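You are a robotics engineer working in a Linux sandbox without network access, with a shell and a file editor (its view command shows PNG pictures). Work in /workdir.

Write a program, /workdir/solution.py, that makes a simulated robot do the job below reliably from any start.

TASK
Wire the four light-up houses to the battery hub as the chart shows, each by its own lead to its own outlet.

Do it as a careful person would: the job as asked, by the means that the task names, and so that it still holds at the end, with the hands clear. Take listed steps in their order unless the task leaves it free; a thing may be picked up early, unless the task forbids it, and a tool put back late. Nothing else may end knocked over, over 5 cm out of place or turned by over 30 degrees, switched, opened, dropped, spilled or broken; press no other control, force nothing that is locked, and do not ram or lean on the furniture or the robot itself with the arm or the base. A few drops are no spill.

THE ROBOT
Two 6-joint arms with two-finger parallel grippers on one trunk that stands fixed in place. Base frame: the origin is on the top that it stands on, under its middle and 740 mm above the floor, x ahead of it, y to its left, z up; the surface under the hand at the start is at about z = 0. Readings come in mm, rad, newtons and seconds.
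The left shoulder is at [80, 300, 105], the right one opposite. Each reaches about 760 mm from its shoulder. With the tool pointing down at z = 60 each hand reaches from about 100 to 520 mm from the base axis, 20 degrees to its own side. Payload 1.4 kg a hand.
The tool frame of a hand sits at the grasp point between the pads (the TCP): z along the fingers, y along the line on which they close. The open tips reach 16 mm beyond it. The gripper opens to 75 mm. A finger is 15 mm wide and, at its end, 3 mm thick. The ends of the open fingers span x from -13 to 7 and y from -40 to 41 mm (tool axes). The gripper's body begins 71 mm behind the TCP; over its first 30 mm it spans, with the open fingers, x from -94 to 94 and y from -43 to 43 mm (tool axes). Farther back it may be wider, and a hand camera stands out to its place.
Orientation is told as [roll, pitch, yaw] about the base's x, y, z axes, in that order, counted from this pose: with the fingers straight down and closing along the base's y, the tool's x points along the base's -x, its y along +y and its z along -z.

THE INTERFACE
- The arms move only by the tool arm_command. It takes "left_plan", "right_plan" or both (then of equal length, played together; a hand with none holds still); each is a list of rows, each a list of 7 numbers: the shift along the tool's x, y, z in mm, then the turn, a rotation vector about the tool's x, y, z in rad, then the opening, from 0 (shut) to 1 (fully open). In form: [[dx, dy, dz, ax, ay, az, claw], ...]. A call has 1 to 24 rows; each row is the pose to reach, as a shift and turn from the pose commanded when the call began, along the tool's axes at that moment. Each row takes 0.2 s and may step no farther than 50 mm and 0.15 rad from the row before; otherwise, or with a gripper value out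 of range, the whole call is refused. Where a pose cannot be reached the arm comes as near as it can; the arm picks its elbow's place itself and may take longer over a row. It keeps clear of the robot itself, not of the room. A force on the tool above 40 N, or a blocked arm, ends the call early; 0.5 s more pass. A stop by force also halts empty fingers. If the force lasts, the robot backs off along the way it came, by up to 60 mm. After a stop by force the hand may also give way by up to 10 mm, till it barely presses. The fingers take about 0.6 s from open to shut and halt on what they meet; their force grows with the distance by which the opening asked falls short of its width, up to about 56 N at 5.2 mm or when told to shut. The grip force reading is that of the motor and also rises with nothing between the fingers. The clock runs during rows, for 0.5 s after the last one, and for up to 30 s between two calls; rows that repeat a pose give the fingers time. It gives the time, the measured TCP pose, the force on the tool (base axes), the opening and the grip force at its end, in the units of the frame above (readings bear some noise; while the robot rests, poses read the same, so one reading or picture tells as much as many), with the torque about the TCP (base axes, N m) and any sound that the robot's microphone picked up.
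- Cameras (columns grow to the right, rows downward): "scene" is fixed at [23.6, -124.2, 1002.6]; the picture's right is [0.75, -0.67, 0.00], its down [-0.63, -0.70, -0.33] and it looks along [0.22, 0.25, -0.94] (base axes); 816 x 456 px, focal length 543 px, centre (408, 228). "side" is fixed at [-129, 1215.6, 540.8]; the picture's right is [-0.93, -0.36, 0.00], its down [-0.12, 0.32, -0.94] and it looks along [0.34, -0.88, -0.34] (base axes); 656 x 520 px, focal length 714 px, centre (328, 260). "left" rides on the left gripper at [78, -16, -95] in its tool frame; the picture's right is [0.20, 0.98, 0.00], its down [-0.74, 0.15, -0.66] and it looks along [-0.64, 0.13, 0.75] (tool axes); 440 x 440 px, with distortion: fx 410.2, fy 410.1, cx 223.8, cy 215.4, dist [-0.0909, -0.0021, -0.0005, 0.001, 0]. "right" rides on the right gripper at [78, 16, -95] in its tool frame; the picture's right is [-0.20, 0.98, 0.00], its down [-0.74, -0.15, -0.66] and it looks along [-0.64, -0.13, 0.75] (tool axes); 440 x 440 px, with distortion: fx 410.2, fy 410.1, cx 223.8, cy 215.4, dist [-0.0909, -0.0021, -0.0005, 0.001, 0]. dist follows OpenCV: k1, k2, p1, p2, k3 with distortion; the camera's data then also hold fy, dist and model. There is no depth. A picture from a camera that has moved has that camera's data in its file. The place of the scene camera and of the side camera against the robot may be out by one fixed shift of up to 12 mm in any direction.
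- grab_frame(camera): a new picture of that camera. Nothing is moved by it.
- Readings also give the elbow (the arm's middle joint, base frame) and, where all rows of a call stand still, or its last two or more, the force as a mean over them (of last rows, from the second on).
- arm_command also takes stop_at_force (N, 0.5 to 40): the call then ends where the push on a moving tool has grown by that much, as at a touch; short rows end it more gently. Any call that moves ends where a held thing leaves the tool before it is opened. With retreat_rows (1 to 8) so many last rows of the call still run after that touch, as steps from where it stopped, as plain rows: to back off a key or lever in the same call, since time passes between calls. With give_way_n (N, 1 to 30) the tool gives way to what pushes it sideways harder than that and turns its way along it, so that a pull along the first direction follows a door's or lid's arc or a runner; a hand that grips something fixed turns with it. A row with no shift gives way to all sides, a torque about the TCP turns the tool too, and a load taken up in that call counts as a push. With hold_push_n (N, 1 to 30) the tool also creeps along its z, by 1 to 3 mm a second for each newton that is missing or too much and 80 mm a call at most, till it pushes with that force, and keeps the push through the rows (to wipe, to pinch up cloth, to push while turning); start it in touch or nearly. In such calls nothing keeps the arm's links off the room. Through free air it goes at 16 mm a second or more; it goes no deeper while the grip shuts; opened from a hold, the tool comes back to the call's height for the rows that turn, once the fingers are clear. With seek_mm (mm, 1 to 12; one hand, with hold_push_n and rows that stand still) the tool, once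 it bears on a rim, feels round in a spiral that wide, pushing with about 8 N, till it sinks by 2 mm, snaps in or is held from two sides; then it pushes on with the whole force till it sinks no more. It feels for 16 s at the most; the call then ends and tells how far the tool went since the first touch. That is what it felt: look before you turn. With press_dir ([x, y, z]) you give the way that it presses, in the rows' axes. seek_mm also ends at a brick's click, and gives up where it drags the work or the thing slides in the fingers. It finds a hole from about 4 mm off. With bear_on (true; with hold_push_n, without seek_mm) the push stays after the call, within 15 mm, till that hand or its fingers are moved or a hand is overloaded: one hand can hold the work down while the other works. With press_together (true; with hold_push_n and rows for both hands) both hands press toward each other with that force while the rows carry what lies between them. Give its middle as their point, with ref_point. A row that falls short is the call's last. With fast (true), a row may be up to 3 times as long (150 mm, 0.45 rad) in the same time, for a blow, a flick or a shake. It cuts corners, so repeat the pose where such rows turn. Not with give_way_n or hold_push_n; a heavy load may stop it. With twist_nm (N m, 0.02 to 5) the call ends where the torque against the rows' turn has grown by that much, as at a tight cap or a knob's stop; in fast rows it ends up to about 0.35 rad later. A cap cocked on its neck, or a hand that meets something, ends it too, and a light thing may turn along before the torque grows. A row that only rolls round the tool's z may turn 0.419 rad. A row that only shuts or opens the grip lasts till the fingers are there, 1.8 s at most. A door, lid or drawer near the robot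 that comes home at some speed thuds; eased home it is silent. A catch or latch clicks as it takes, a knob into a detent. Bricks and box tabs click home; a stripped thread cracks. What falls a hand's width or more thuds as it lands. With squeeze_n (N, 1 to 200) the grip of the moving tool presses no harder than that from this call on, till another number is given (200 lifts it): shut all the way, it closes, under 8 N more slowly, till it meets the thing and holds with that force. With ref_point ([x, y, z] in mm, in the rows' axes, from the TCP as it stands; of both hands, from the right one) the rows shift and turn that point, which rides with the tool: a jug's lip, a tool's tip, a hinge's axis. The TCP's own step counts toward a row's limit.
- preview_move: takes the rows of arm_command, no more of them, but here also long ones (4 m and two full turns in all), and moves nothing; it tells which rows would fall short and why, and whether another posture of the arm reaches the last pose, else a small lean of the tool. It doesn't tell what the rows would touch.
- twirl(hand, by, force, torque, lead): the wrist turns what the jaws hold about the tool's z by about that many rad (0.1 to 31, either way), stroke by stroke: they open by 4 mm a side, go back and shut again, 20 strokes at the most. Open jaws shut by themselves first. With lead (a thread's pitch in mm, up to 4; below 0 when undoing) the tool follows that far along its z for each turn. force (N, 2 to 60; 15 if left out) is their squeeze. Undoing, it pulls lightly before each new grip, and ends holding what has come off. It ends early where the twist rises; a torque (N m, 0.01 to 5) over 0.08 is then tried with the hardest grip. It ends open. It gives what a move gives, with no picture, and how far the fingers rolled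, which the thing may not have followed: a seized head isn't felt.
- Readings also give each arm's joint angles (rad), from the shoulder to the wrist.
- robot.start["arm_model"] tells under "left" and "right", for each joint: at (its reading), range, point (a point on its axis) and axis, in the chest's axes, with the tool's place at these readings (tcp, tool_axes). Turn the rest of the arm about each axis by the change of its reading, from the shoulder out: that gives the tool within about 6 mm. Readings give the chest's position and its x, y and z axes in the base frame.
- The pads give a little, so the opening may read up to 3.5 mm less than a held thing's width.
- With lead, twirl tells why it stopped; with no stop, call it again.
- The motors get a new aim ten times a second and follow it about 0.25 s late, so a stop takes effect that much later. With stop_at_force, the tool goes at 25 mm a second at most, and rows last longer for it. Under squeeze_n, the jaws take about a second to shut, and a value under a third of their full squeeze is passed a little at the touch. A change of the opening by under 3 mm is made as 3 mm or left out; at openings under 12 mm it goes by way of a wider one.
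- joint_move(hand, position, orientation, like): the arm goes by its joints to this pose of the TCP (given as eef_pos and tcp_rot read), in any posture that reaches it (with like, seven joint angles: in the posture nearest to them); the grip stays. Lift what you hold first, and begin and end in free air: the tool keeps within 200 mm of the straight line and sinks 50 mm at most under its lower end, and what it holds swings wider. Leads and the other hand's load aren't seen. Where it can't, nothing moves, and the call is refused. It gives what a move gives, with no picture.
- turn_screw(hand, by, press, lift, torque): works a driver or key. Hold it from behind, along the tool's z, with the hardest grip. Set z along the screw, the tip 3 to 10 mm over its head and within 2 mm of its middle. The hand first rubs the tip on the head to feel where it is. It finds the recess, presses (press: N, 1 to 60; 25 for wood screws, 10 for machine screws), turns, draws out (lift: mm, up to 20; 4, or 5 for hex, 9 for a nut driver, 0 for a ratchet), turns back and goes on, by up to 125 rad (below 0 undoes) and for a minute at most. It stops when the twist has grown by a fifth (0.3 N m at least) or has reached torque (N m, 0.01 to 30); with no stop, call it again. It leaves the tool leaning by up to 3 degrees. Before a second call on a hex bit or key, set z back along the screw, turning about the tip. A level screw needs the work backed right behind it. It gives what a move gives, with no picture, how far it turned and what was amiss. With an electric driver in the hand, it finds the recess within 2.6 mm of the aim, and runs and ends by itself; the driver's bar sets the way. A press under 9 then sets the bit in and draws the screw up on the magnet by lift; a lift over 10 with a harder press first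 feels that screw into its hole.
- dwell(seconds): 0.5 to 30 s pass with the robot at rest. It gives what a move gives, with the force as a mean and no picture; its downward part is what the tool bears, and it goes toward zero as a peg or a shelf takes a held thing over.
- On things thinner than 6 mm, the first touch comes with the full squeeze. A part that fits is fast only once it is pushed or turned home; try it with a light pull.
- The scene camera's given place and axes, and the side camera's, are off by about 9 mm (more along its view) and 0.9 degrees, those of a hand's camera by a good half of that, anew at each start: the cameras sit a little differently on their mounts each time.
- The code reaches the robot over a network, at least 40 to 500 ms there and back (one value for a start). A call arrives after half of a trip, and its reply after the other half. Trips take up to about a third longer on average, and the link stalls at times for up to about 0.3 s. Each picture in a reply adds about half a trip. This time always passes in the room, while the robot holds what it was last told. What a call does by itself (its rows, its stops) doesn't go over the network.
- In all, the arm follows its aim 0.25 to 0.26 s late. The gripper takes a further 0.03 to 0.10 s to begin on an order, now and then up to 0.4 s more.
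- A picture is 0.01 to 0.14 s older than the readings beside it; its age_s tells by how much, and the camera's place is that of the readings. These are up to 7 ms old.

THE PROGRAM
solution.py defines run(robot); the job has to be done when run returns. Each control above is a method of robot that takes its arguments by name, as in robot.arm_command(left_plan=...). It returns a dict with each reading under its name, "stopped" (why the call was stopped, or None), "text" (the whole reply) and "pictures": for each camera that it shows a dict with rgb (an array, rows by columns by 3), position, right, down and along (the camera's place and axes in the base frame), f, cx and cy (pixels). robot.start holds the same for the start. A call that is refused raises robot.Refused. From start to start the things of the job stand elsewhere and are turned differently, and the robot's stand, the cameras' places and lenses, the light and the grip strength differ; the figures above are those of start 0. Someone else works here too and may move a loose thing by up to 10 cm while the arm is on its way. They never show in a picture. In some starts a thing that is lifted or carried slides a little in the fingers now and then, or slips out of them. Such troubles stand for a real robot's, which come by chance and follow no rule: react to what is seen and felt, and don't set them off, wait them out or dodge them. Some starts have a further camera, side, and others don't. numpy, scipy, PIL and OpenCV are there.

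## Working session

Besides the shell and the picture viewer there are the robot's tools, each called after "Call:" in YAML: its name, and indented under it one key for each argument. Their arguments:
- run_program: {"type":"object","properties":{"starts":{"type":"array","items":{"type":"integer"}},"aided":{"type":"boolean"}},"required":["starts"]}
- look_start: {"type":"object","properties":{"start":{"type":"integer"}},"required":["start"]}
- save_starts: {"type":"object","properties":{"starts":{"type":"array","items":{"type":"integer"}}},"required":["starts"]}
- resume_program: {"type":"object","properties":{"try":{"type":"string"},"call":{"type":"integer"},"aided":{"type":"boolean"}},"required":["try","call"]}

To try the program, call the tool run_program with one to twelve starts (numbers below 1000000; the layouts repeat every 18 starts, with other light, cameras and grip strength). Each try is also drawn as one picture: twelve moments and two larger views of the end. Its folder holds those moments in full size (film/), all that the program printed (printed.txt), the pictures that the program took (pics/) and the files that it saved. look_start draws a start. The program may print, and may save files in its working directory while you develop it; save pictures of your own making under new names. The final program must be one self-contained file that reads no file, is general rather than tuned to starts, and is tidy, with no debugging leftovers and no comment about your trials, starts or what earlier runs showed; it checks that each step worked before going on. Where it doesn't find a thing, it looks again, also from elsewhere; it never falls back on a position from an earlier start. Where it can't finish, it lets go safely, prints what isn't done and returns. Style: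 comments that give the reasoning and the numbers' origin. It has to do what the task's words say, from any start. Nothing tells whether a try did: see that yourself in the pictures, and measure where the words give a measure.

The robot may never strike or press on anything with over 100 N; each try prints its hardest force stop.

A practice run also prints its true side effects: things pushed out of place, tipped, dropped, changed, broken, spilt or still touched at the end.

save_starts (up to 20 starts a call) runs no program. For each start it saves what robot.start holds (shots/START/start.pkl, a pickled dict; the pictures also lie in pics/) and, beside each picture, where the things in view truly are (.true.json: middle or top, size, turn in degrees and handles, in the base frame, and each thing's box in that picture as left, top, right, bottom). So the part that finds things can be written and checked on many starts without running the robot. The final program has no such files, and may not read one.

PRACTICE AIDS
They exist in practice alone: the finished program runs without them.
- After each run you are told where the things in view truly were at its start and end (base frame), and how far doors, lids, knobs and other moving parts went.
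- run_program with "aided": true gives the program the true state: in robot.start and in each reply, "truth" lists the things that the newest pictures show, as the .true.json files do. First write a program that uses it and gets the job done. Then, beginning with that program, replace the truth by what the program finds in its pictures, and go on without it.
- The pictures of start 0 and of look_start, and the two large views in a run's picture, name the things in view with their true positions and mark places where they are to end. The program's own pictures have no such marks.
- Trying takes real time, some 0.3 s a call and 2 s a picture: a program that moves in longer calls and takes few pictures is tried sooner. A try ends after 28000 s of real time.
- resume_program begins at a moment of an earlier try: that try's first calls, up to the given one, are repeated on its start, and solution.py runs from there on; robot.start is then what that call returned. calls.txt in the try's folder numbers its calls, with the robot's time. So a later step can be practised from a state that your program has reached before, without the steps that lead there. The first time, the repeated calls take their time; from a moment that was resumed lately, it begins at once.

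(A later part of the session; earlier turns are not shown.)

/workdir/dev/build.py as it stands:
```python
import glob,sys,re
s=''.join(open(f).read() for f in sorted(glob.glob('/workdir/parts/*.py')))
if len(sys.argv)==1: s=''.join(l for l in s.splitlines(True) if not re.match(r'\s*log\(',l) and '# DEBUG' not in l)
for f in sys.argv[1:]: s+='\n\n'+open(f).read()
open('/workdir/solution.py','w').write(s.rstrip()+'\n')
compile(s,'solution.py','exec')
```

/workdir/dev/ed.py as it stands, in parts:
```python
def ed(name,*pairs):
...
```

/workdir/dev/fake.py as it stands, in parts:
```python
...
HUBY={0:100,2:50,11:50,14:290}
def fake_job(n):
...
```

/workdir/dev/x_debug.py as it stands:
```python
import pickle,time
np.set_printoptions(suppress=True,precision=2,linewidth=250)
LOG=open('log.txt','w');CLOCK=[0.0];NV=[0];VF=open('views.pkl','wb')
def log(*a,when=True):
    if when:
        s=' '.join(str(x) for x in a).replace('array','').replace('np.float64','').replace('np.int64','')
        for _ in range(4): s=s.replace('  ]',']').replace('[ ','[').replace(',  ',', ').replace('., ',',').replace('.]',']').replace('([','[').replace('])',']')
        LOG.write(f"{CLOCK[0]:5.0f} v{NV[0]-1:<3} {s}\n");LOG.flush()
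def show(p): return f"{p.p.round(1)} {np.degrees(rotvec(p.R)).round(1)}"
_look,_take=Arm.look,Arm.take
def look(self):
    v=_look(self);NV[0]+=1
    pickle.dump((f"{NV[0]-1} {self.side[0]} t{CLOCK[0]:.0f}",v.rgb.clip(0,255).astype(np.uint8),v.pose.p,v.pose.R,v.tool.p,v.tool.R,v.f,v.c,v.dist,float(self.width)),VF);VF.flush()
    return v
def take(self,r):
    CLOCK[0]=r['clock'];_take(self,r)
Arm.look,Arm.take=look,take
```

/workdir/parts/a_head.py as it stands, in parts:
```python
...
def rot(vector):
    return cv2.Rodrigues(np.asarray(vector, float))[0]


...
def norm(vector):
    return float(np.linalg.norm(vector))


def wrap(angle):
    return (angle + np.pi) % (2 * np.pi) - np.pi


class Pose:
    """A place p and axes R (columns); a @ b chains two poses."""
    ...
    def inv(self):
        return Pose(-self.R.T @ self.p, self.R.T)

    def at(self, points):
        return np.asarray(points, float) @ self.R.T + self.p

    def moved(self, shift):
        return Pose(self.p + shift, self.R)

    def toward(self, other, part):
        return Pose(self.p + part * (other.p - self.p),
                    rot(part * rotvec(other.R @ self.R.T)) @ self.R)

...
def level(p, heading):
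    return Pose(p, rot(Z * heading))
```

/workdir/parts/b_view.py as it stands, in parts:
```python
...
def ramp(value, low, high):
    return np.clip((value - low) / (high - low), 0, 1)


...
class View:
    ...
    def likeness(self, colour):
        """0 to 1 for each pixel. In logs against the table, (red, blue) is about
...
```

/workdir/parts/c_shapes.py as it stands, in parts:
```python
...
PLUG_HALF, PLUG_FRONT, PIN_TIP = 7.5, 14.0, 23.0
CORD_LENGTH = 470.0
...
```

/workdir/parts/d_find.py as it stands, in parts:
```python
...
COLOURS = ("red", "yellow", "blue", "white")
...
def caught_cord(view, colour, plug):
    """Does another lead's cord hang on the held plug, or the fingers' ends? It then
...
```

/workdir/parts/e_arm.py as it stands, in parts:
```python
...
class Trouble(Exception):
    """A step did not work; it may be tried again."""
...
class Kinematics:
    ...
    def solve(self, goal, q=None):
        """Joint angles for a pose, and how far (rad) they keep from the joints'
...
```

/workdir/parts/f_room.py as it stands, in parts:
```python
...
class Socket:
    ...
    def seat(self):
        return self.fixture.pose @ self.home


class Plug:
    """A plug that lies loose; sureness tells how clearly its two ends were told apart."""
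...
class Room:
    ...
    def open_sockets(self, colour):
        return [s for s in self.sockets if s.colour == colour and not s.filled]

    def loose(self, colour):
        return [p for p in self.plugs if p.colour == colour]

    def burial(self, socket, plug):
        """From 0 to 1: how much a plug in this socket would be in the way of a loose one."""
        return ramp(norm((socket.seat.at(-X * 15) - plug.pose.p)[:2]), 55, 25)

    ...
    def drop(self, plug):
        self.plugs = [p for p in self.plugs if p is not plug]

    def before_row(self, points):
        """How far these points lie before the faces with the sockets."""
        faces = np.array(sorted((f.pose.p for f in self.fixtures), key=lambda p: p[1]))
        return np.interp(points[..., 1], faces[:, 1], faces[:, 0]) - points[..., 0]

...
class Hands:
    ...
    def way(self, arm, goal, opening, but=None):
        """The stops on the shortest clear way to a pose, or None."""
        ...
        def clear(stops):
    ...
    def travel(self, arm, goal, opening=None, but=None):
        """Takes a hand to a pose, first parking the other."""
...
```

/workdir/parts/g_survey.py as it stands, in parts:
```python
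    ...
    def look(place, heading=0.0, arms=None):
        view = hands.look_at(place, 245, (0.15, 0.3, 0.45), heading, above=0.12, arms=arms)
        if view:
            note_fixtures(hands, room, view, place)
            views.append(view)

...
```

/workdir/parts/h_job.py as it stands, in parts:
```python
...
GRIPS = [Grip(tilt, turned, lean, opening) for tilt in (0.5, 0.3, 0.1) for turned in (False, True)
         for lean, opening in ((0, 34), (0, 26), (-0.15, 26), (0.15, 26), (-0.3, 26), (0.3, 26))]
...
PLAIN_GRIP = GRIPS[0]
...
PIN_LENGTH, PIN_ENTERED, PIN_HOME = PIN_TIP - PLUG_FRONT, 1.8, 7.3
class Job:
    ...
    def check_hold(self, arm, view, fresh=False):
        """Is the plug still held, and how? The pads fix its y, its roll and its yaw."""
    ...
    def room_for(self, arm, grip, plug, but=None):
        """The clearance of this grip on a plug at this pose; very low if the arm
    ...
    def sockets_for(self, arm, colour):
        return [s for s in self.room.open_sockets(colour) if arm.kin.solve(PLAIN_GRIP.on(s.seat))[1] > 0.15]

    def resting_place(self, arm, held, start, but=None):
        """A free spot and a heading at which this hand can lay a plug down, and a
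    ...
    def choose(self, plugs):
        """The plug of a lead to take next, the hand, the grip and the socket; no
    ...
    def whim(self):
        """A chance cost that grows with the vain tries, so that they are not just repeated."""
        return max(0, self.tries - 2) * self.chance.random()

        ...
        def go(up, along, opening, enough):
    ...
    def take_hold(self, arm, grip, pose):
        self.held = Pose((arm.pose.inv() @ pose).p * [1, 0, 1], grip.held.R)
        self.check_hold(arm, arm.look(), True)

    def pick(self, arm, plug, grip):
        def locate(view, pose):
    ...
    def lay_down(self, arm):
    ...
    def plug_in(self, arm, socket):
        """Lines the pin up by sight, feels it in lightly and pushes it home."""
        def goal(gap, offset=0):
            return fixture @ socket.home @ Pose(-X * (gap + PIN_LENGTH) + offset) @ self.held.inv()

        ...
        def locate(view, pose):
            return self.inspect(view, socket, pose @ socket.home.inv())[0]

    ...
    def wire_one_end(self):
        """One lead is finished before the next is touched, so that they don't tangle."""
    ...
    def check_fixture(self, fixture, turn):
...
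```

View /workdir/dev/t.png

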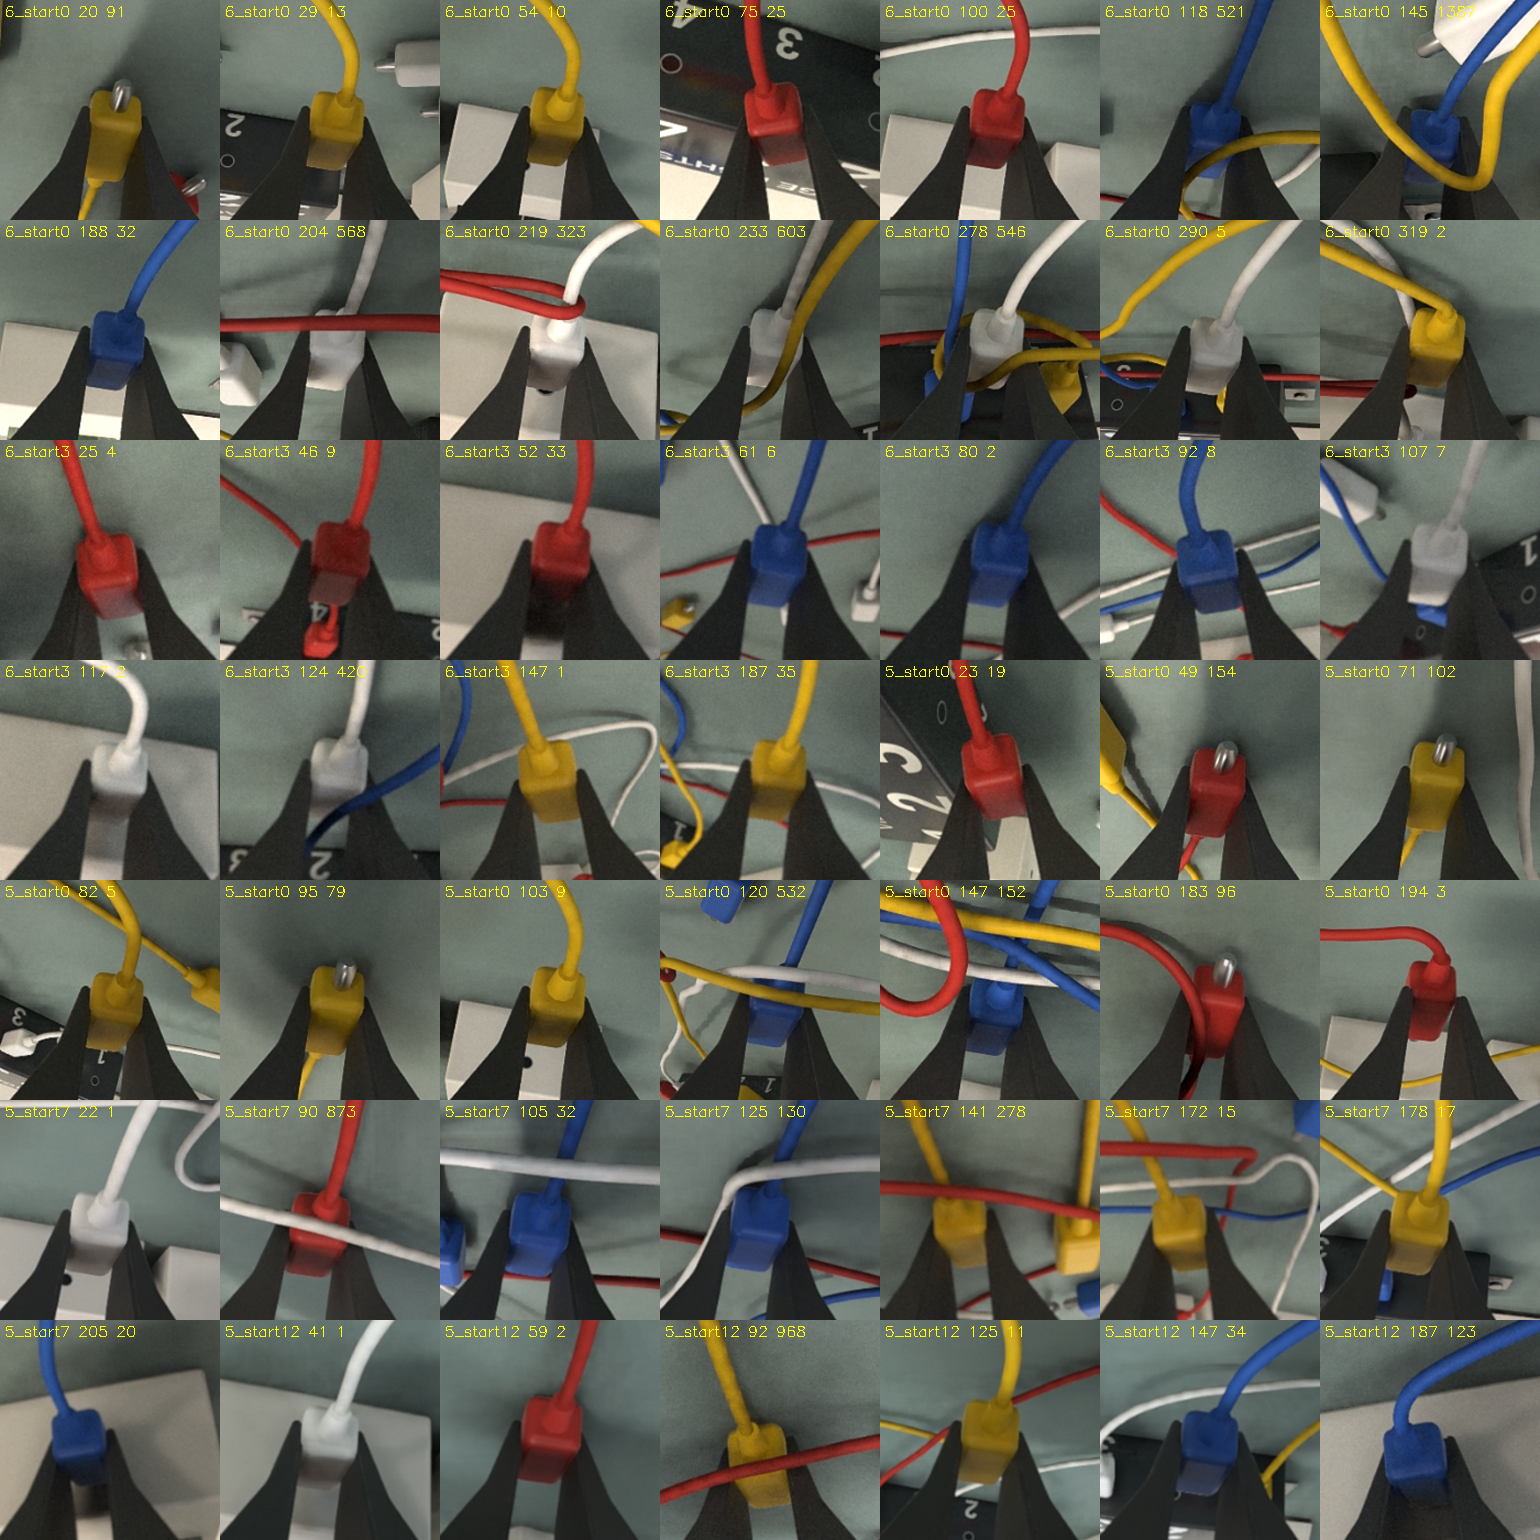

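```bash
cd /workdir && cat dev/ed.py && cat > dev/e1.py <<'E'
import sys;sys.path.insert(0,'/workdir/dev');from ed import ed
ed('d','''    # A cord is 12 px thick there; gloss and coloured reflections are thinner or fainter.
    areas = [cv2.morphologyEx(np.float32(view.likeness(c) > 0.7), cv2.MORPH_OPEN, np.ones((6, 6))) * covered
             for c in COLOURS if c != colour]
    return max(area.sum() for area in areas)''','''    # A cord is 12 px thick there and covers 270 px or more; gloss and what shows past the outline, 170 at most.
    return any((cv2.morphologyEx(np.float32(view.likeness(c) > 0.7), cv2.MORPH_OPEN, np.ones((6, 6))) * covered).sum() > 220
               for c in COLOURS if c != colour)''')
ed('f',('    def lead_order(self, colours):','    def drop(self, plug):'),'''    def exposure(self, colours, points):
        """From 0 to 1: how surely one of these leads, once wired, covers these points.
        Its cord springs into a bow before its sockets: half an ellipse, give or take 50 mm."""
        inside = np.full(len(points), -np.inf)
        for colour in colours:
            a, b = (s.seat.at(-X * PIN_TIP) for s in self.sockets if s.colour == colour)
            depth = np.sqrt(max(2 * (CORD_LENGTH / np.pi) ** 2 - norm(b - a) ** 2 / 4, 0))
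            angle = np.linspace(0, np.pi, 20)
            bow = (a + b) / 2 + np.outer(np.cos(angle), b - a) / 2 - np.outer(np.sin(angle), X * depth)
            outline = np.float32(np.vstack([bow, a + 99 * X, b + 99 * X])[:, :2])
            inside = np.maximum(inside, [cv2.pointPolygonTest(outline, tuple(p[:2]), True) for p in np.array(points).tolist()])
        return ramp(inside, -75, -35)

    def parking(self, start, earlier):
        """Spots to which a plug may be moved from this pose, and what speaks against
        each: the bows of the leads that are wired earlier, the way there, and its
        folded cord being shoved among the things beyond the row's ends."""
        spots = self.cells[(self.cells[:, :2] % 20 == 0).all(axis=1)]
        good = (abs(self.before_row(spots) - 167) < 85) & (abs(spots[:, 1] - np.mean(self.span)) < np.ptp(self.span) / 2 - 70)
        for pose, _, _ in self.STAND:
            good &= np.linalg.norm(spots - pose.p, axis=1) > 160
        spots = spots[good] * [1, 1, 0] + Z * PLUG_HALF
        shoved = abs(spots[:, 1] - start.R[1, 0] * CORD_LENGTH / 2 - np.mean(self.span)) - np.ptp(self.span) / 2
        return spots, (8 * self.exposure(earlier, spots) + np.linalg.norm(spots - start.p, axis=1) / 120
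                       + np.maximum(shoved, 0) / 50)

    def lead_order(self, colours):
        """Loose plugs have to make way for each lead's bow. Gives the order with the least of that."""
        wired = [c for c in COLOURS if c not in colours]

        @functools.cache
        def effort(colour, earlier):
            return sum(self.exposure(earlier, [p.pose.p])[0] * (2 + self.parking(p.pose, [*wired, *earlier])[1].min())
                       for p in self.loose(colour))

        costs = {order: sum(effort(c, frozenset(order[:k])) for k, c in enumerate(order)) for order in itertools.permutations(colours)}
        log("NOTE orders", [(''.join(c[0] for c in o), round(float(costs[o]), 1)) for o in sorted(costs, key=costs.get)[:4]])
        return list(min(costs, key=costs.get))

''')
ed('a','import copy\n','import copy\nimport functools\n')
ed('h','''        self.colour = None          # the lead in hand, or about to be
        self.last_seen = None       # where its plug was before it went missing
        self.tries = 0              # with this lead, since a plug went in
''','''        self.order = []             # the leads in the order of wiring
        self.lead = None            # the one whose turn it is
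        self.colour = None          # the one in hand, or about to be
        self.last_seen = None       # its plug's pose when it last lay on the table
        self.tries = 0              # since a plug went in
        self.clearings = 0          # moves to make way for this lead
''',
('    def resting_place(self','        takers = '),'''    def resting_place(self, arm, held, start, but=None):
        """A free spot and a heading at which this hand can lay a plug down, and a
        hand that reaches its socket can take it up with the plain grip."""
        room, colour = self.room, self.colour
        spots, costs = room.parking(start, self.order[:self.order.index(colour)])
        for other in COLOURS:
            cord = room.cells[room.cords[other] > 0.5]
            near = np.exp(-(np.linalg.norm(spots[:, None] - cord, axis=2) / 25) ** 2).sum(axis=1)
            costs += near * (0.03 if other == colour else 0.15)
        good = np.ones(len(spots), bool)
        for other in room.plugs:
            good &= (other is but) | (np.linalg.norm(spots - other.pose.p, axis=1) > 55)
        for socket in room.sockets:
            if socket.filled and socket.colour == colour:
                good &= np.linalg.norm(spots - socket.seat.p, axis=1) < 0.7 * CORD_LENGTH
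        seats = np.array([s.seat.p for s in room.open_sockets(colour)])
        options = [(cost + np.linalg.norm(seats - spot, axis=1).min() / 300 + 0.4 * abs(wrap(heading - start.heading))
                    + 0.5 * self.whim(), level(spot, heading))
                   for spot, cost in zip(spots[good], costs[good]) for heading in np.arange(-5, 6) * 0.3]
''',
('    def choose(self, plugs):','    def whim(self):'),'''    def choose(self, plugs):
        """Of one lead's plugs the one to take next, the hand, the grip and the socket;
        no socket if the plug is to be laid down again."""
        options, room = [], self.room
        for plug, arm, grip in itertools.product(plugs, self.hands.arms, GRIPS):
            clearance = self.room_for(arm, grip, plug.pose, plug)
            if clearance < -1:
                continue
            # A stretched arm is the less exact.
            cost = (grip.cost + 0.5 * max(0, 5 - clearance) + max(0, norm(plug.pose.p - arm.kin.base) - 460) / 40
                    + room.before_row(plug.pose.p) / 150 + 0.2 * (arm is not self.hands.busy) + 2 * self.whim())
            options.append((cost + 3, plug, arm, grip, None))
            for socket in self.sockets_for(arm, plug.colour) if grip.plugs_in and plug.colour == self.lead else []:
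                # The lead's other plug should neither end up under this one nor be dragged along.
                apart = np.array([norm((socket.seat.at(-X * 15) - p.pose.p)[:2]) for p in plugs if p is not plug])
                options.append((cost + norm(socket.seat.p - plug.pose.p) / 400 + norm(socket.seat.p - arm.kin.base) / 200 - 2
                                + sum(4 * ramp(apart, 55, 25) + 2 * ramp(apart, 280, 440)), plug, arm, grip, socket))
        for cost, plug, arm, grip, socket in sorted(options, key=lambda option: option[0])[:25]:
            if socket or grip.tug is not None or self.resting_place(arm, grip.held, plug.pose, plug):
                log("CHOOSE", plug.colour, plug.pose.p.round(), round(np.degrees(plug.pose.heading)), arm.side, grip.name, socket and socket.name, round(cost, 1))
                return plug, arm, grip, socket
        log("NOTE no grip", [(p.pose.p.round(), round(np.degrees(p.pose.heading))) for p in plugs])
        for plug in plugs:
            room.drop(plug)
        raise Trouble(f"no hand can get at a {self.colour} plug")

''',
'''                pose = locate(arm.look(), pose)
''','''                seen = locate(arm.look(), pose)
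                pose = pose.toward(seen, 0.6 if norm(seen.p - pose.p) < 6 else 1)       # one fit is 2 mm off along the view
''',
'        self.last_seen = plug.pose.p\n','        self.last_seen = plug.pose\n',
'self.last_seen = pose.at(grip.tug)','self.last_seen = pose @ Pose(grip.tug)',
'''        self.check_hold(arm, arm.look(), True)

    def let_go(''','''        self.check_carried(arm)

    def check_carried(self, arm):
        view = arm.look()
        self.check_hold(arm, view, True)
        # If laying it down afresh has not helped, the cord may yet slide off on the way.
        if self.colour == self.lead and self.tries < 5 and caught_cord(view, self.colour, view.tool @ self.held):
            raise Trouble(f"another cord hangs on the {self.colour} plug")

    def let_go(''',
'place = self.resting_place(arm, self.held, arm.pose @ self.held)','place = self.resting_place(arm, self.held, self.last_seen)',
'''        self.hands.travel(arm, goal(90, Z * 25))
        self.check_hold(arm, arm.look(), True)
''','''        approach = goal(90, Z * 25)
        self.hands.travel(arm, approach)
        if norm(arm.pose.p - approach.p) > 25:      # friction leaves it 10 mm off
            raise Trouble(f"a cord holds the {socket.colour} plug back")
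        self.check_carried(arm)
''',
'''                if gap == 5 and norm((tip - aside)[1:]) < 0.5 + 0.1 * step:
                    break
''','''                astray = norm((tip - aside)[1:])
                if gap == 5 and (astray < 0.5 + 0.1 * step or astray > 15):
                    break
            if astray > 5:
                break
''',
'            if tip[0] > PIN_ENTERED:','            if tip[0] > PIN_ENTERED and norm(tip[1:]) < 4.5:',
'''            self.take_hold(arm, PLAIN_GRIP, pose)
''','''            self.last_seen = pose
            self.take_hold(arm, PLAIN_GRIP, pose)
''',
'            self.last_seen = arm.pose.p * [1, 1, 0]\n','            self.last_seen = arm.pose @ self.held\n',
('    def wire_one_end(self):','    def check_fixture('),'''    def move_one_plug(self):
        """One lead is finished before the next is begun, and the others' plugs are
        first moved from where its cord will lie: so the leads don't tangle."""
        room = self.room
        colours = [c for c in COLOURS if room.open_sockets(c)]
        if self.lead not in colours or self.tries > 8:
            for colour in colours:
                hunt(self.hands, room, colour)
            order = sorted(room.lead_order(colours), key=lambda c: c == self.lead)
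            self.order = [c for c in COLOURS if c not in colours] + order
            self.lead, self.last_seen, self.tries, self.clearings = order[0], None, 0, 0
        if self.last_seen:
            hunt(self.hands, room, self.colour, self.last_seen.p * [1, 1, 0], 0.7 * np.sin(2 * self.tries))
        in_way = [p for p in room.plugs if p.colour != self.lead and room.exposure([self.lead], [p.pose.p])[0] > 0.5]
        self.last_seen = None
        if in_way and self.clearings < 8:
            # The last lead to be wired is moved first, so that it lies lowest.
            self.colour = max((p.colour for p in in_way), key=self.order.index)
            self.clearings += 1
            plugs = [p for p in in_way if p.colour == self.colour]
        else:
            self.colour = self.lead
            hunt(self.hands, room, self.lead, None, 0.7 * np.sin(2 * self.tries))
            self.tries += 1
            plugs = room.loose(self.lead)
        plug, arm, grip, socket = self.choose(plugs)
        self.pick(arm, plug, grip)
        if socket:
            self.plug_in(arm, socket)
        elif self.held is not None:
            self.lay_down(arm)

''',
'self.wire_one_end()','self.move_one_plug()')
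ed('f',('    def burial(self','    def exposure('),'')
E
python3 dev/e1.py && cat > dev/t1.py <<'E'
exec(open('/workdir/dev/fake.py').read())
def log(*a,when=True):
    if when and VERB: print('   ',*a)
for n in map(int,sys.argv[1:]):
    job=fake_job(n);room=job.room;VERB=False;t0=time.process_time();out=[]
    def fake_pick(arm,plug,grip):
        room.drop(plug);job.last_seen=plug.pose;job.held=grip.held;job.hands.busy=arm;job._p=(plug,grip)
        if grip.tug is not None: job.held=None;room.plugs.append(Plug(plug.colour,plug.pose@Pose(grip.tug)));out.append('tug')
    def fake_lay(arm):
        p=job.resting_place(arm,job.held,job.last_seen);room.plugs.append(Plug(job.colour,p));job.held=None
        out.append(f"{job.colour[0]}{'' if job.colour==job.lead else '*'}({job.last_seen.p[0]:.0f},{job.last_seen.p[1]-HUBY.get(n,0):.0f}>{p.p[0]:.0f},{p.p[1]-HUBY.get(n,0):.0f},{np.degrees(p.heading):.0f})")
        room.cords[job.colour]*=0
    def fake_in(arm,s): s.filled=True;s.depth=9;job.tries=0;job.held=None;out.append(s.colour[0].upper()+s.name[-1]);room.cords[job.colour]*=0
    job.pick,job.lay_down,job.plug_in=fake_pick,fake_lay,fake_in
    hunt=lambda *a:None
    for k in range(30):
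        if all(s.filled for s in room.sockets): break
        try: job.move_one_plug()
        except Trouble as t: out.append(str(t));break
    print(n,f'{time.process_time()-t0:.0f}s',' '.join(out))
E
python3 dev/t1.py 0 1 2 3 4 5 6 7 8 > dev/o1.txt & python3 dev/t1.py 9 10 11 12 13 14 15 16 17 > dev/o2.txt; wait; cat dev/o1.txt dev/o2.txt
```

```text
def ed(name,*pairs):
    import glob
    p=glob.glob(f'/workdir/parts/{name}*.py')[0];s=open(p).read()
    for a,b in zip(pairs[::2],pairs[1::2]):
        if isinstance(a,tuple):
            assert s.count(a[0])==1,(name,s.count(a[0]),a[0]);i=s.index(a[0]);j=s.index(a[1],i+1) if a[1] else len(s);s=s[:i]+b+s[j:]
        else:
            assert s.count(a)==1,(name,s.count(a),a);s=s.replace(a,b)
    open(p,'w').write(s)
0 34s r*(356,-14>180,20,86) r*(398,-25>180,-40,86) r*(180,-40>180,80,17) y*(265,11>200,-220,-34) y*(318,4>240,20,17) y*(240,20>240,20,17) y*(240,20>240,20,17) y*(240,20>240,20,17) B2 Be y*(240,20>340,380,17) We W3 Re R4 Y1 Ye
1 9s r*(357,6>180,20,86) r*(396,-14>180,180,17) We w(360,99>340,100,-86) W3 Y1 y(220,-53>240,-40,0) Ye B2 b(153,85>240,-40,-17) Be Re R4
2 36s r*(363,-32>180,90,52) r*(326,-2>200,-230,-17) y*(215,6>180,-30,86) y*(180,-30>180,-30,86) y*(180,-30>180,-30,86) y*(180,-30>180,-30,86) y*(180,-30>180,-30,86) y*(180,-30>180,-30,86) B2 b(385,197>300,30,52) Be We W3 Y1 y(180,-30>220,30,17) Ye R4 r(180,90>180,110,0) Re
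3 9s w*(356,84>180,180,17) w*(315,62>200,-220,-34) b*(290,212>280,-120,-34) b*(244,201>280,-180,-34) Y1 y(237,32>240,40,17) Ye R4 r(322,-3>320,0,17) Re W3 We Be B2
4 9s b*(255,229>180,-100,-86) r*(348,76>200,0,86) r*(390,57>340,-100,86) We W3 b*(209,222>180,180,17) Y1 y(220,-53>240,-40,0) Ye R4 r(200,0>240,-40,0) Re B2 Be
5 9s w*(354,178>180,180,17) w*(308,169>200,380,-34) Y1 y(321,83>320,80,34) Ye b*(198,96>180,-40,-86) R4 r(335,-119>340,-60,0) Re B2 b(151,101>220,-80,-17) Be We W3
6 10s w*(384,131>180,180,17) w*(338,137>200,-220,-34) b*(286,200>200,-60,-69) b*(250,169>240,-100,-69) Y1 y(333,23>340,60,34) Ye R4 r(322,-58>320,-60,0) Re W3 We B2 b(200,-60>220,-100,-17) Be
7 12s r*(351,-18>180,80,86) r*(395,-34>180,140,86) y*(253,17>200,220,34) B2 b(247,151>240,120,17) Be We W3 Y1 y(209,33>200,220,34) Ye R4 r(180,80>180,160,0) Re
8 7s b*(237,139>280,-140,-34) We W3 b*(189,146>180,180,17) R4 r(327,-70>300,-80,0) Re Y1 y(200,-71>220,-80,-17) Ye B2 Be
9 7s b*(220,120>180,-40,-86) r*(306,-24>200,20,86) We W3 Y1 y(245,-93>240,-80,0) Ye R4 r(200,20>240,-40,0) Re B2 b(174,127>220,-80,-17) Be
10 12s w*(283,73>200,-220,-34) w*(243,49>180,0,-86) b*(264,193>200,-60,-86) R4 r(386,0>340,60,34) Re b*(217,192>180,180,17) Y1 y(245,-133>240,-100,-17) Ye W3 We B2 Be
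11 7s b*(365,126>300,-130,-86) b*(318,130>300,-190,-34) We W3 R4 r(342,-93>340,-90,0) Re Y1 y(206,-75>220,-90,-17) Ye Be B2
12 9s b*(201,154>180,-40,-86) r*(378,14>340,-100,69) r*(340,41>180,20,86) y*(282,-32>280,-80,69) We W3 Y1 y(243,-5>240,-40,0) Ye R4 r(180,20>240,-40,0) Re B2 b(155,158>220,-80,-17) Be
13 7s b*(249,152>180,-40,-86) b*(204,164>180,180,17) We W3 R4 r(290,-57>300,-80,0) Re Y1 y(198,-94>220,-80,0) Ye B2 Be
14 25s b*(224,164>200,-190,34) y*(265,21>260,-50,52) y*(234,57>220,-10,52) w(363,96>300,210,-34) W3 w(317,104>340,130,-52) We Y1 Ye b*(190,131>180,190,0) R4 Re B2 Be
15 8s b*(292,110>240,-100,-86) b*(247,95>180,180,17) r*(363,-71>300,-80,52) We W3 Y1 y(194,24>240,-40,0) Ye R4 r(300,-80>300,-80,0) Re B2 Be
16 8s b*(256,206>180,-120,-86) b*(213,189>180,180,17) r*(321,-59>300,-80,69) We W3 Y1 y(185,-57>220,-40,0) Ye R4 r(300,-80>300,-80,0) Re B2 Be
17 7s b*(287,56>180,-120,-86) b*(241,49>180,180,0) We W3 Y1 y(203,-54>220,-40,-17) Ye R4 r(308,-94>300,-80,0) Re B2 Be
```

```bash
cd /workdir && cat > dev/e1.py <<'E'
import sys;sys.path.insert(0,'/workdir/dev');from ed import ed
ed('f','give or take 50 mm."""','give or take 45 mm."""','ramp(inside, -75, -35)','ramp(inside, -65, -25)',
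('    def parking(self','    def drop(self, plug):'),'''    def parking(self, colour, start, earlier):
        """Free spots to which a plug may be moved from this pose, and what speaks against
        each: the bows of the leads that are wired earlier, the way there, and its cord
        being drawn over other plugs or shoved among the things beyond the row's ends."""
        middle, half = np.mean(self.span), np.ptp(self.span) / 2
        spots = self.cells[(self.cells[:, :2] % 20 == 0).all(axis=1)] * [1, 1, 0] + Z * PLUG_HALF
        spots = spots[(abs(self.before_row(spots) - 175) < 100) & (abs(spots[:, 1] - middle) < half - 70)]
        for pose, _, _ in self.STAND:
            spots = spots[np.linalg.norm(spots - pose.p, axis=1) > 150]
        for socket in self.sockets:
            if socket.filled and socket.colour == colour:
                spots = spots[np.linalg.norm(spots - socket.seat.p, axis=1) < 0.7 * CORD_LENGTH]
        fold = -start.R[:, 0] * CORD_LENGTH / 2
        cords = np.linspace(spots, start.p + fold, 12)
        costs = (8 * self.exposure(earlier, spots) + np.linalg.norm(spots - start.p, axis=1) / 100
                 + np.maximum(abs(spots[:, 1] + fold[1] - middle) - half, 0) / 50)
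        for other in self.plugs:
            if norm(other.pose.p - start.p) > 10:
                apart = np.linalg.norm(cords - other.pose.p, axis=2)
                costs += 20 * (apart[0] < 45) + (0.4 if other.colour == colour else 1.2) * ramp(apart.min(axis=0), 50, 25)
        return spots, costs

    def lead_order(self, colours):
        """Loose plugs have to make way for each lead's bow. Gives the order with the least of that."""
        wired = [c for c in COLOURS if c not in colours]

        @functools.cache
        def effort(colour, earlier):
            return sum(self.exposure(earlier, [p.pose.p])[0] * (1 + self.parking(colour, p.pose, [*wired, *earlier])[1].min(initial=9))
                       for p in self.loose(colour))

        costs = {order: sum(effort(c, frozenset(order[:k])) for k, c in enumerate(order)) for order in itertools.permutations(colours)}
        log("NOTE orders", [(''.join(c[0] for c in o), round(float(costs[o]), 1)) for o in sorted(costs, key=costs.get)[:4]])
        return list(min(costs, key=costs.get))

''')
ed('h',('    def resting_place(self','    def choose(self'),'''    def resting_place(self, arm, held, start, but=None):
        """A spot and a heading at which this hand can lay a plug down, and a hand that
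        reaches its socket can take it up with the plain grip. A plug that only makes
        way for another lead may do without the latter, but has to get clear."""
        room, colour = self.room, self.colour
        spots, costs = room.parking(colour, start, self.order[:self.order.index(colour)])
        for other in COLOURS:
            cord = room.cells[room.cords[other] > 0.5]
            near = np.exp(-(np.linalg.norm(spots[:, None] - cord, axis=2) / 25) ** 2).sum(axis=1)
            costs += near * (0.03 if other == colour else 0.12)
        if colour != self.lead:
            costs += 20 * (room.exposure([self.lead], spots) > 0.35)
        seats = np.array([s.seat.p for s in room.open_sockets(colour)])
        options = [(cost + np.linalg.norm(seats - spot, axis=1).min() / 300 + 0.4 * abs(wrap(heading - start.heading))
                    + 0.5 * self.whim(), level(spot, heading))
                   for spot, cost in zip(spots, costs) if cost < 20 for heading in np.arange(-6, 7) * 0.3]
        takers = [a for a in self.hands.arms if self.sockets_for(a, colour)]
        clearance = self.hands.clearance(arm, 34, but)
        makeshift, limit = None, np.inf if colour == self.lead else 8
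        for cost, place in sorted(options, key=lambda option: option[0]):
            if cost > limit:
                break
            hand = place @ held.inv()
            if clearance(hand) > 10 and arm.kin.solve(hand)[1] > 0.15 and arm.kin.solve(hand.moved(Z * 60))[1] > 0.05:
                # The cord may turn the plug a little once it is let go.
                if any(norm(place.p - a.kin.base) < 460 and all(
                        self.room_for(a, PLAIN_GRIP, place @ Pose(R=rot(Z * turn)), but) > 8 for turn in (-0.35, 0.35))
                        for a in takers):
                    return place
                if makeshift is None and colour != self.lead and self.room_for(arm, PLAIN_GRIP, place, but) > 15:
                    makeshift, limit = place, cost + 0.7
        return makeshift

''',
'''        for cost, plug, arm, grip, socket in sorted(options, key=lambda option: option[0])[:25]:
            if socket or grip.tug is not None or self.resting_place(arm, grip.held, plug.pose, plug):''',
'''        for cost, plug, arm, grip, socket in sorted(options, key=lambda option: option[0])[:25 if self.colour == self.lead else 8]:
            if socket or grip.tug is not None or self.resting_place(arm, grip.held, plug.pose, plug):''',
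'''        for plug in plugs:
            room.drop(plug)
        raise Trouble(f"no hand can get at a {self.colour} plug")
''','''        return None
''',
'''        self.clearings = 0          # moves to make way for this lead
''','''        self.clearings = {}         # by colour: moves to make way for this lead
''',
'self.tries, self.clearings = order[0], None, 0, 0','self.tries, self.clearings = order[0], None, 0, dict.fromkeys(COLOURS, 0)',
('        in_way = [p for p','        self.pick(arm, plug, grip)'),'''        self.last_seen = choice = None
        # The last lead to be wired is moved first, so that it lies lowest.
        for self.colour in self.order[:self.order.index(self.lead):-1]:
            in_way = [p for p in room.loose(self.colour) if room.exposure([self.lead], [p.pose.p])[0] > 0.5]
            if in_way and self.clearings[self.colour] < 4:
                choice = self.choose(in_way)
                self.clearings[self.colour] += 1 if choice else 2
                if choice:
                    break
        else:
            self.colour = self.lead
            hunt(self.hands, room, self.lead, None, 0.7 * np.sin(2 * self.tries))
            self.tries += 1
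            choice = self.choose(room.loose(self.lead))
        if choice is None:
            room.plugs = [p for p in room.plugs if p.colour != self.lead]
            raise Trouble(f"no hand can get at a {self.lead} plug")
        plug, arm, grip, socket = choice
''')
E
python3 dev/e1.py; python3 dev/t1.py 0 1 2 3 4 5 6 7 8 > dev/o1.txt & python3 dev/t1.py 9 10 11 12 13 14 15 16 17 > dev/o2.txt; wait; cat dev/o1.txt dev/o2.txt
```

```text
0 25s w*(366,133>220,340,-17) w*(333,100>200,280,-34) b*(242,203>160,40,-17) y(318,4>320,-60,34) Y1 y(265,11>260,20,34) Ye R4 r(356,-14>340,0,34) Re B2 Be We W3
1 10s r*(357,6>340,-80,86) r*(396,-14>200,-100,69) We w(360,99>340,100,-103) W3 Y1 y(220,-53>240,-20,17) Ye b*(200,89>180,-20,-103) R4 r(200,-100>220,-80,0) Re B2 b(153,85>240,-80,-17) Be
2 12s r*(363,-32>160,-30,86) r*(326,-2>180,90,86) y*(215,6>160,-150,34) B2 b(385,197>240,70,52) Be We W3 Y1 y(178,34>220,30,0) Ye R4 r(160,-30>180,110,0) Re
3 10s b*(290,212>180,200,-103) b*(244,201>160,140,-17) r*(367,-14>340,-80,103) r*(322,-3>280,-60,103) y*(267,-5>240,-20,52) y*(237,32>200,40,69) We W3 Y1 y(200,40>240,-20,17) Ye R4 r(280,-60>280,-60,0) Re B2 Be
4 11s b*(255,229>180,160,-103) r*(348,76>340,-80,86) r*(390,57>200,-100,103) We W3 Y1 y(220,-53>240,-20,17) Ye R4 r(200,-100>220,-100,0) Re B2 b(180,160>240,-80,-17) Be
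5 9s y*(355,51>240,-20,69) y*(321,83>280,-60,69) We W3 Y1 y(240,-20>240,-20,17) Ye b*(198,96>160,20,-103) R4 r(335,-119>300,-80,0) Re B2 b(151,101>220,-80,-17) Be
6 10s b*(286,200>180,180,-103) b*(250,169>160,100,-34) y*(374,0>260,-40,86) y*(333,23>280,-100,86) We W3 Y1 y(260,-40>260,-40,0) Ye R4 r(322,-58>300,-80,0) Re B2 b(160,100>240,-80,-17) Be
7 10s r*(351,-18>160,-20,86) r*(395,-34>160,40,86) y*(253,17>180,120,86) B2 b(247,151>260,100,0) Be We W3 Y1 y(180,120>180,160,0) Ye R4 r(160,40>180,160,0) Re
8 9s b*(237,139>180,200,-103) We W3 R4 r(327,-70>300,-80,0) Re Y1 y(200,-71>220,-80,-17) Ye B2 b(180,200>240,-80,-17) Be
9 9s b*(220,120>180,180,-103) r*(306,-24>340,-80,103) We W3 R4 r(260,-28>200,-120,-34) Re Y1 y(245,-93>240,-80,0) Ye B2 b(180,180>240,-80,-17) Be
10 11s b*(264,193>160,180,-103) b*(217,192>160,40,-103) r*(386,0>320,-80,103) r*(339,-1>260,-40,103) We W3 R4 r(260,-40>280,-60,0) Re Y1 y(245,-133>240,-100,0) Ye B2 b(160,180>240,-80,-17) Be
11 9s b*(365,126>180,150,-103) b*(318,130>160,30,-86) We W3 R4 r(342,-93>340,-90,0) Re Y1 y(206,-75>240,-90,0) Ye B2 b(160,30>240,-90,-17) Be
12 9s r*(378,14>340,-80,69) r*(340,41>180,0,69) We W3 Y1 y(243,-5>240,-20,17) Ye R4 r(180,0>240,-20,17) Re B2 b(155,158>240,-80,-17) Be
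13 8s b*(249,152>160,20,-103) We W3 R4 r(290,-57>280,-60,0) Re Y1 y(198,-94>220,-80,0) Ye B2 b(160,20>240,-80,-17) Be
14 22s b*(224,164>180,190,-34) y*(265,21>260,-50,52) y*(234,57>220,10,52) w(363,96>340,50,-69) W3 w(317,104>320,130,-52) We Y1 Ye b*(190,131>160,250,-17) R4 Re B2 Be
15 9s b*(292,110>180,160,-103) b*(247,95>160,100,-34) We W3 Y1 y(194,24>240,-20,17) Ye R4 r(387,-111>300,-80,0) Re B2 b(160,100>240,-80,-17) Be
16 9s b*(256,206>160,160,0) b*(213,189>200,220,-86) We W3 Y1 y(185,-57>220,-40,0) Ye R4 r(321,-59>300,-80,0) Re B2 Be
17 9s b*(287,56>160,20,-103) b*(241,49>180,160,-103) We W3 Y1 y(203,-54>240,-20,17) Ye R4 r(308,-94>300,-80,0) Re B2 b(160,20>240,-80,-17) Be
```

```bash
cd /workdir && python3 dev/build.py dev/x_debug.py
```

```text
(no output)
```

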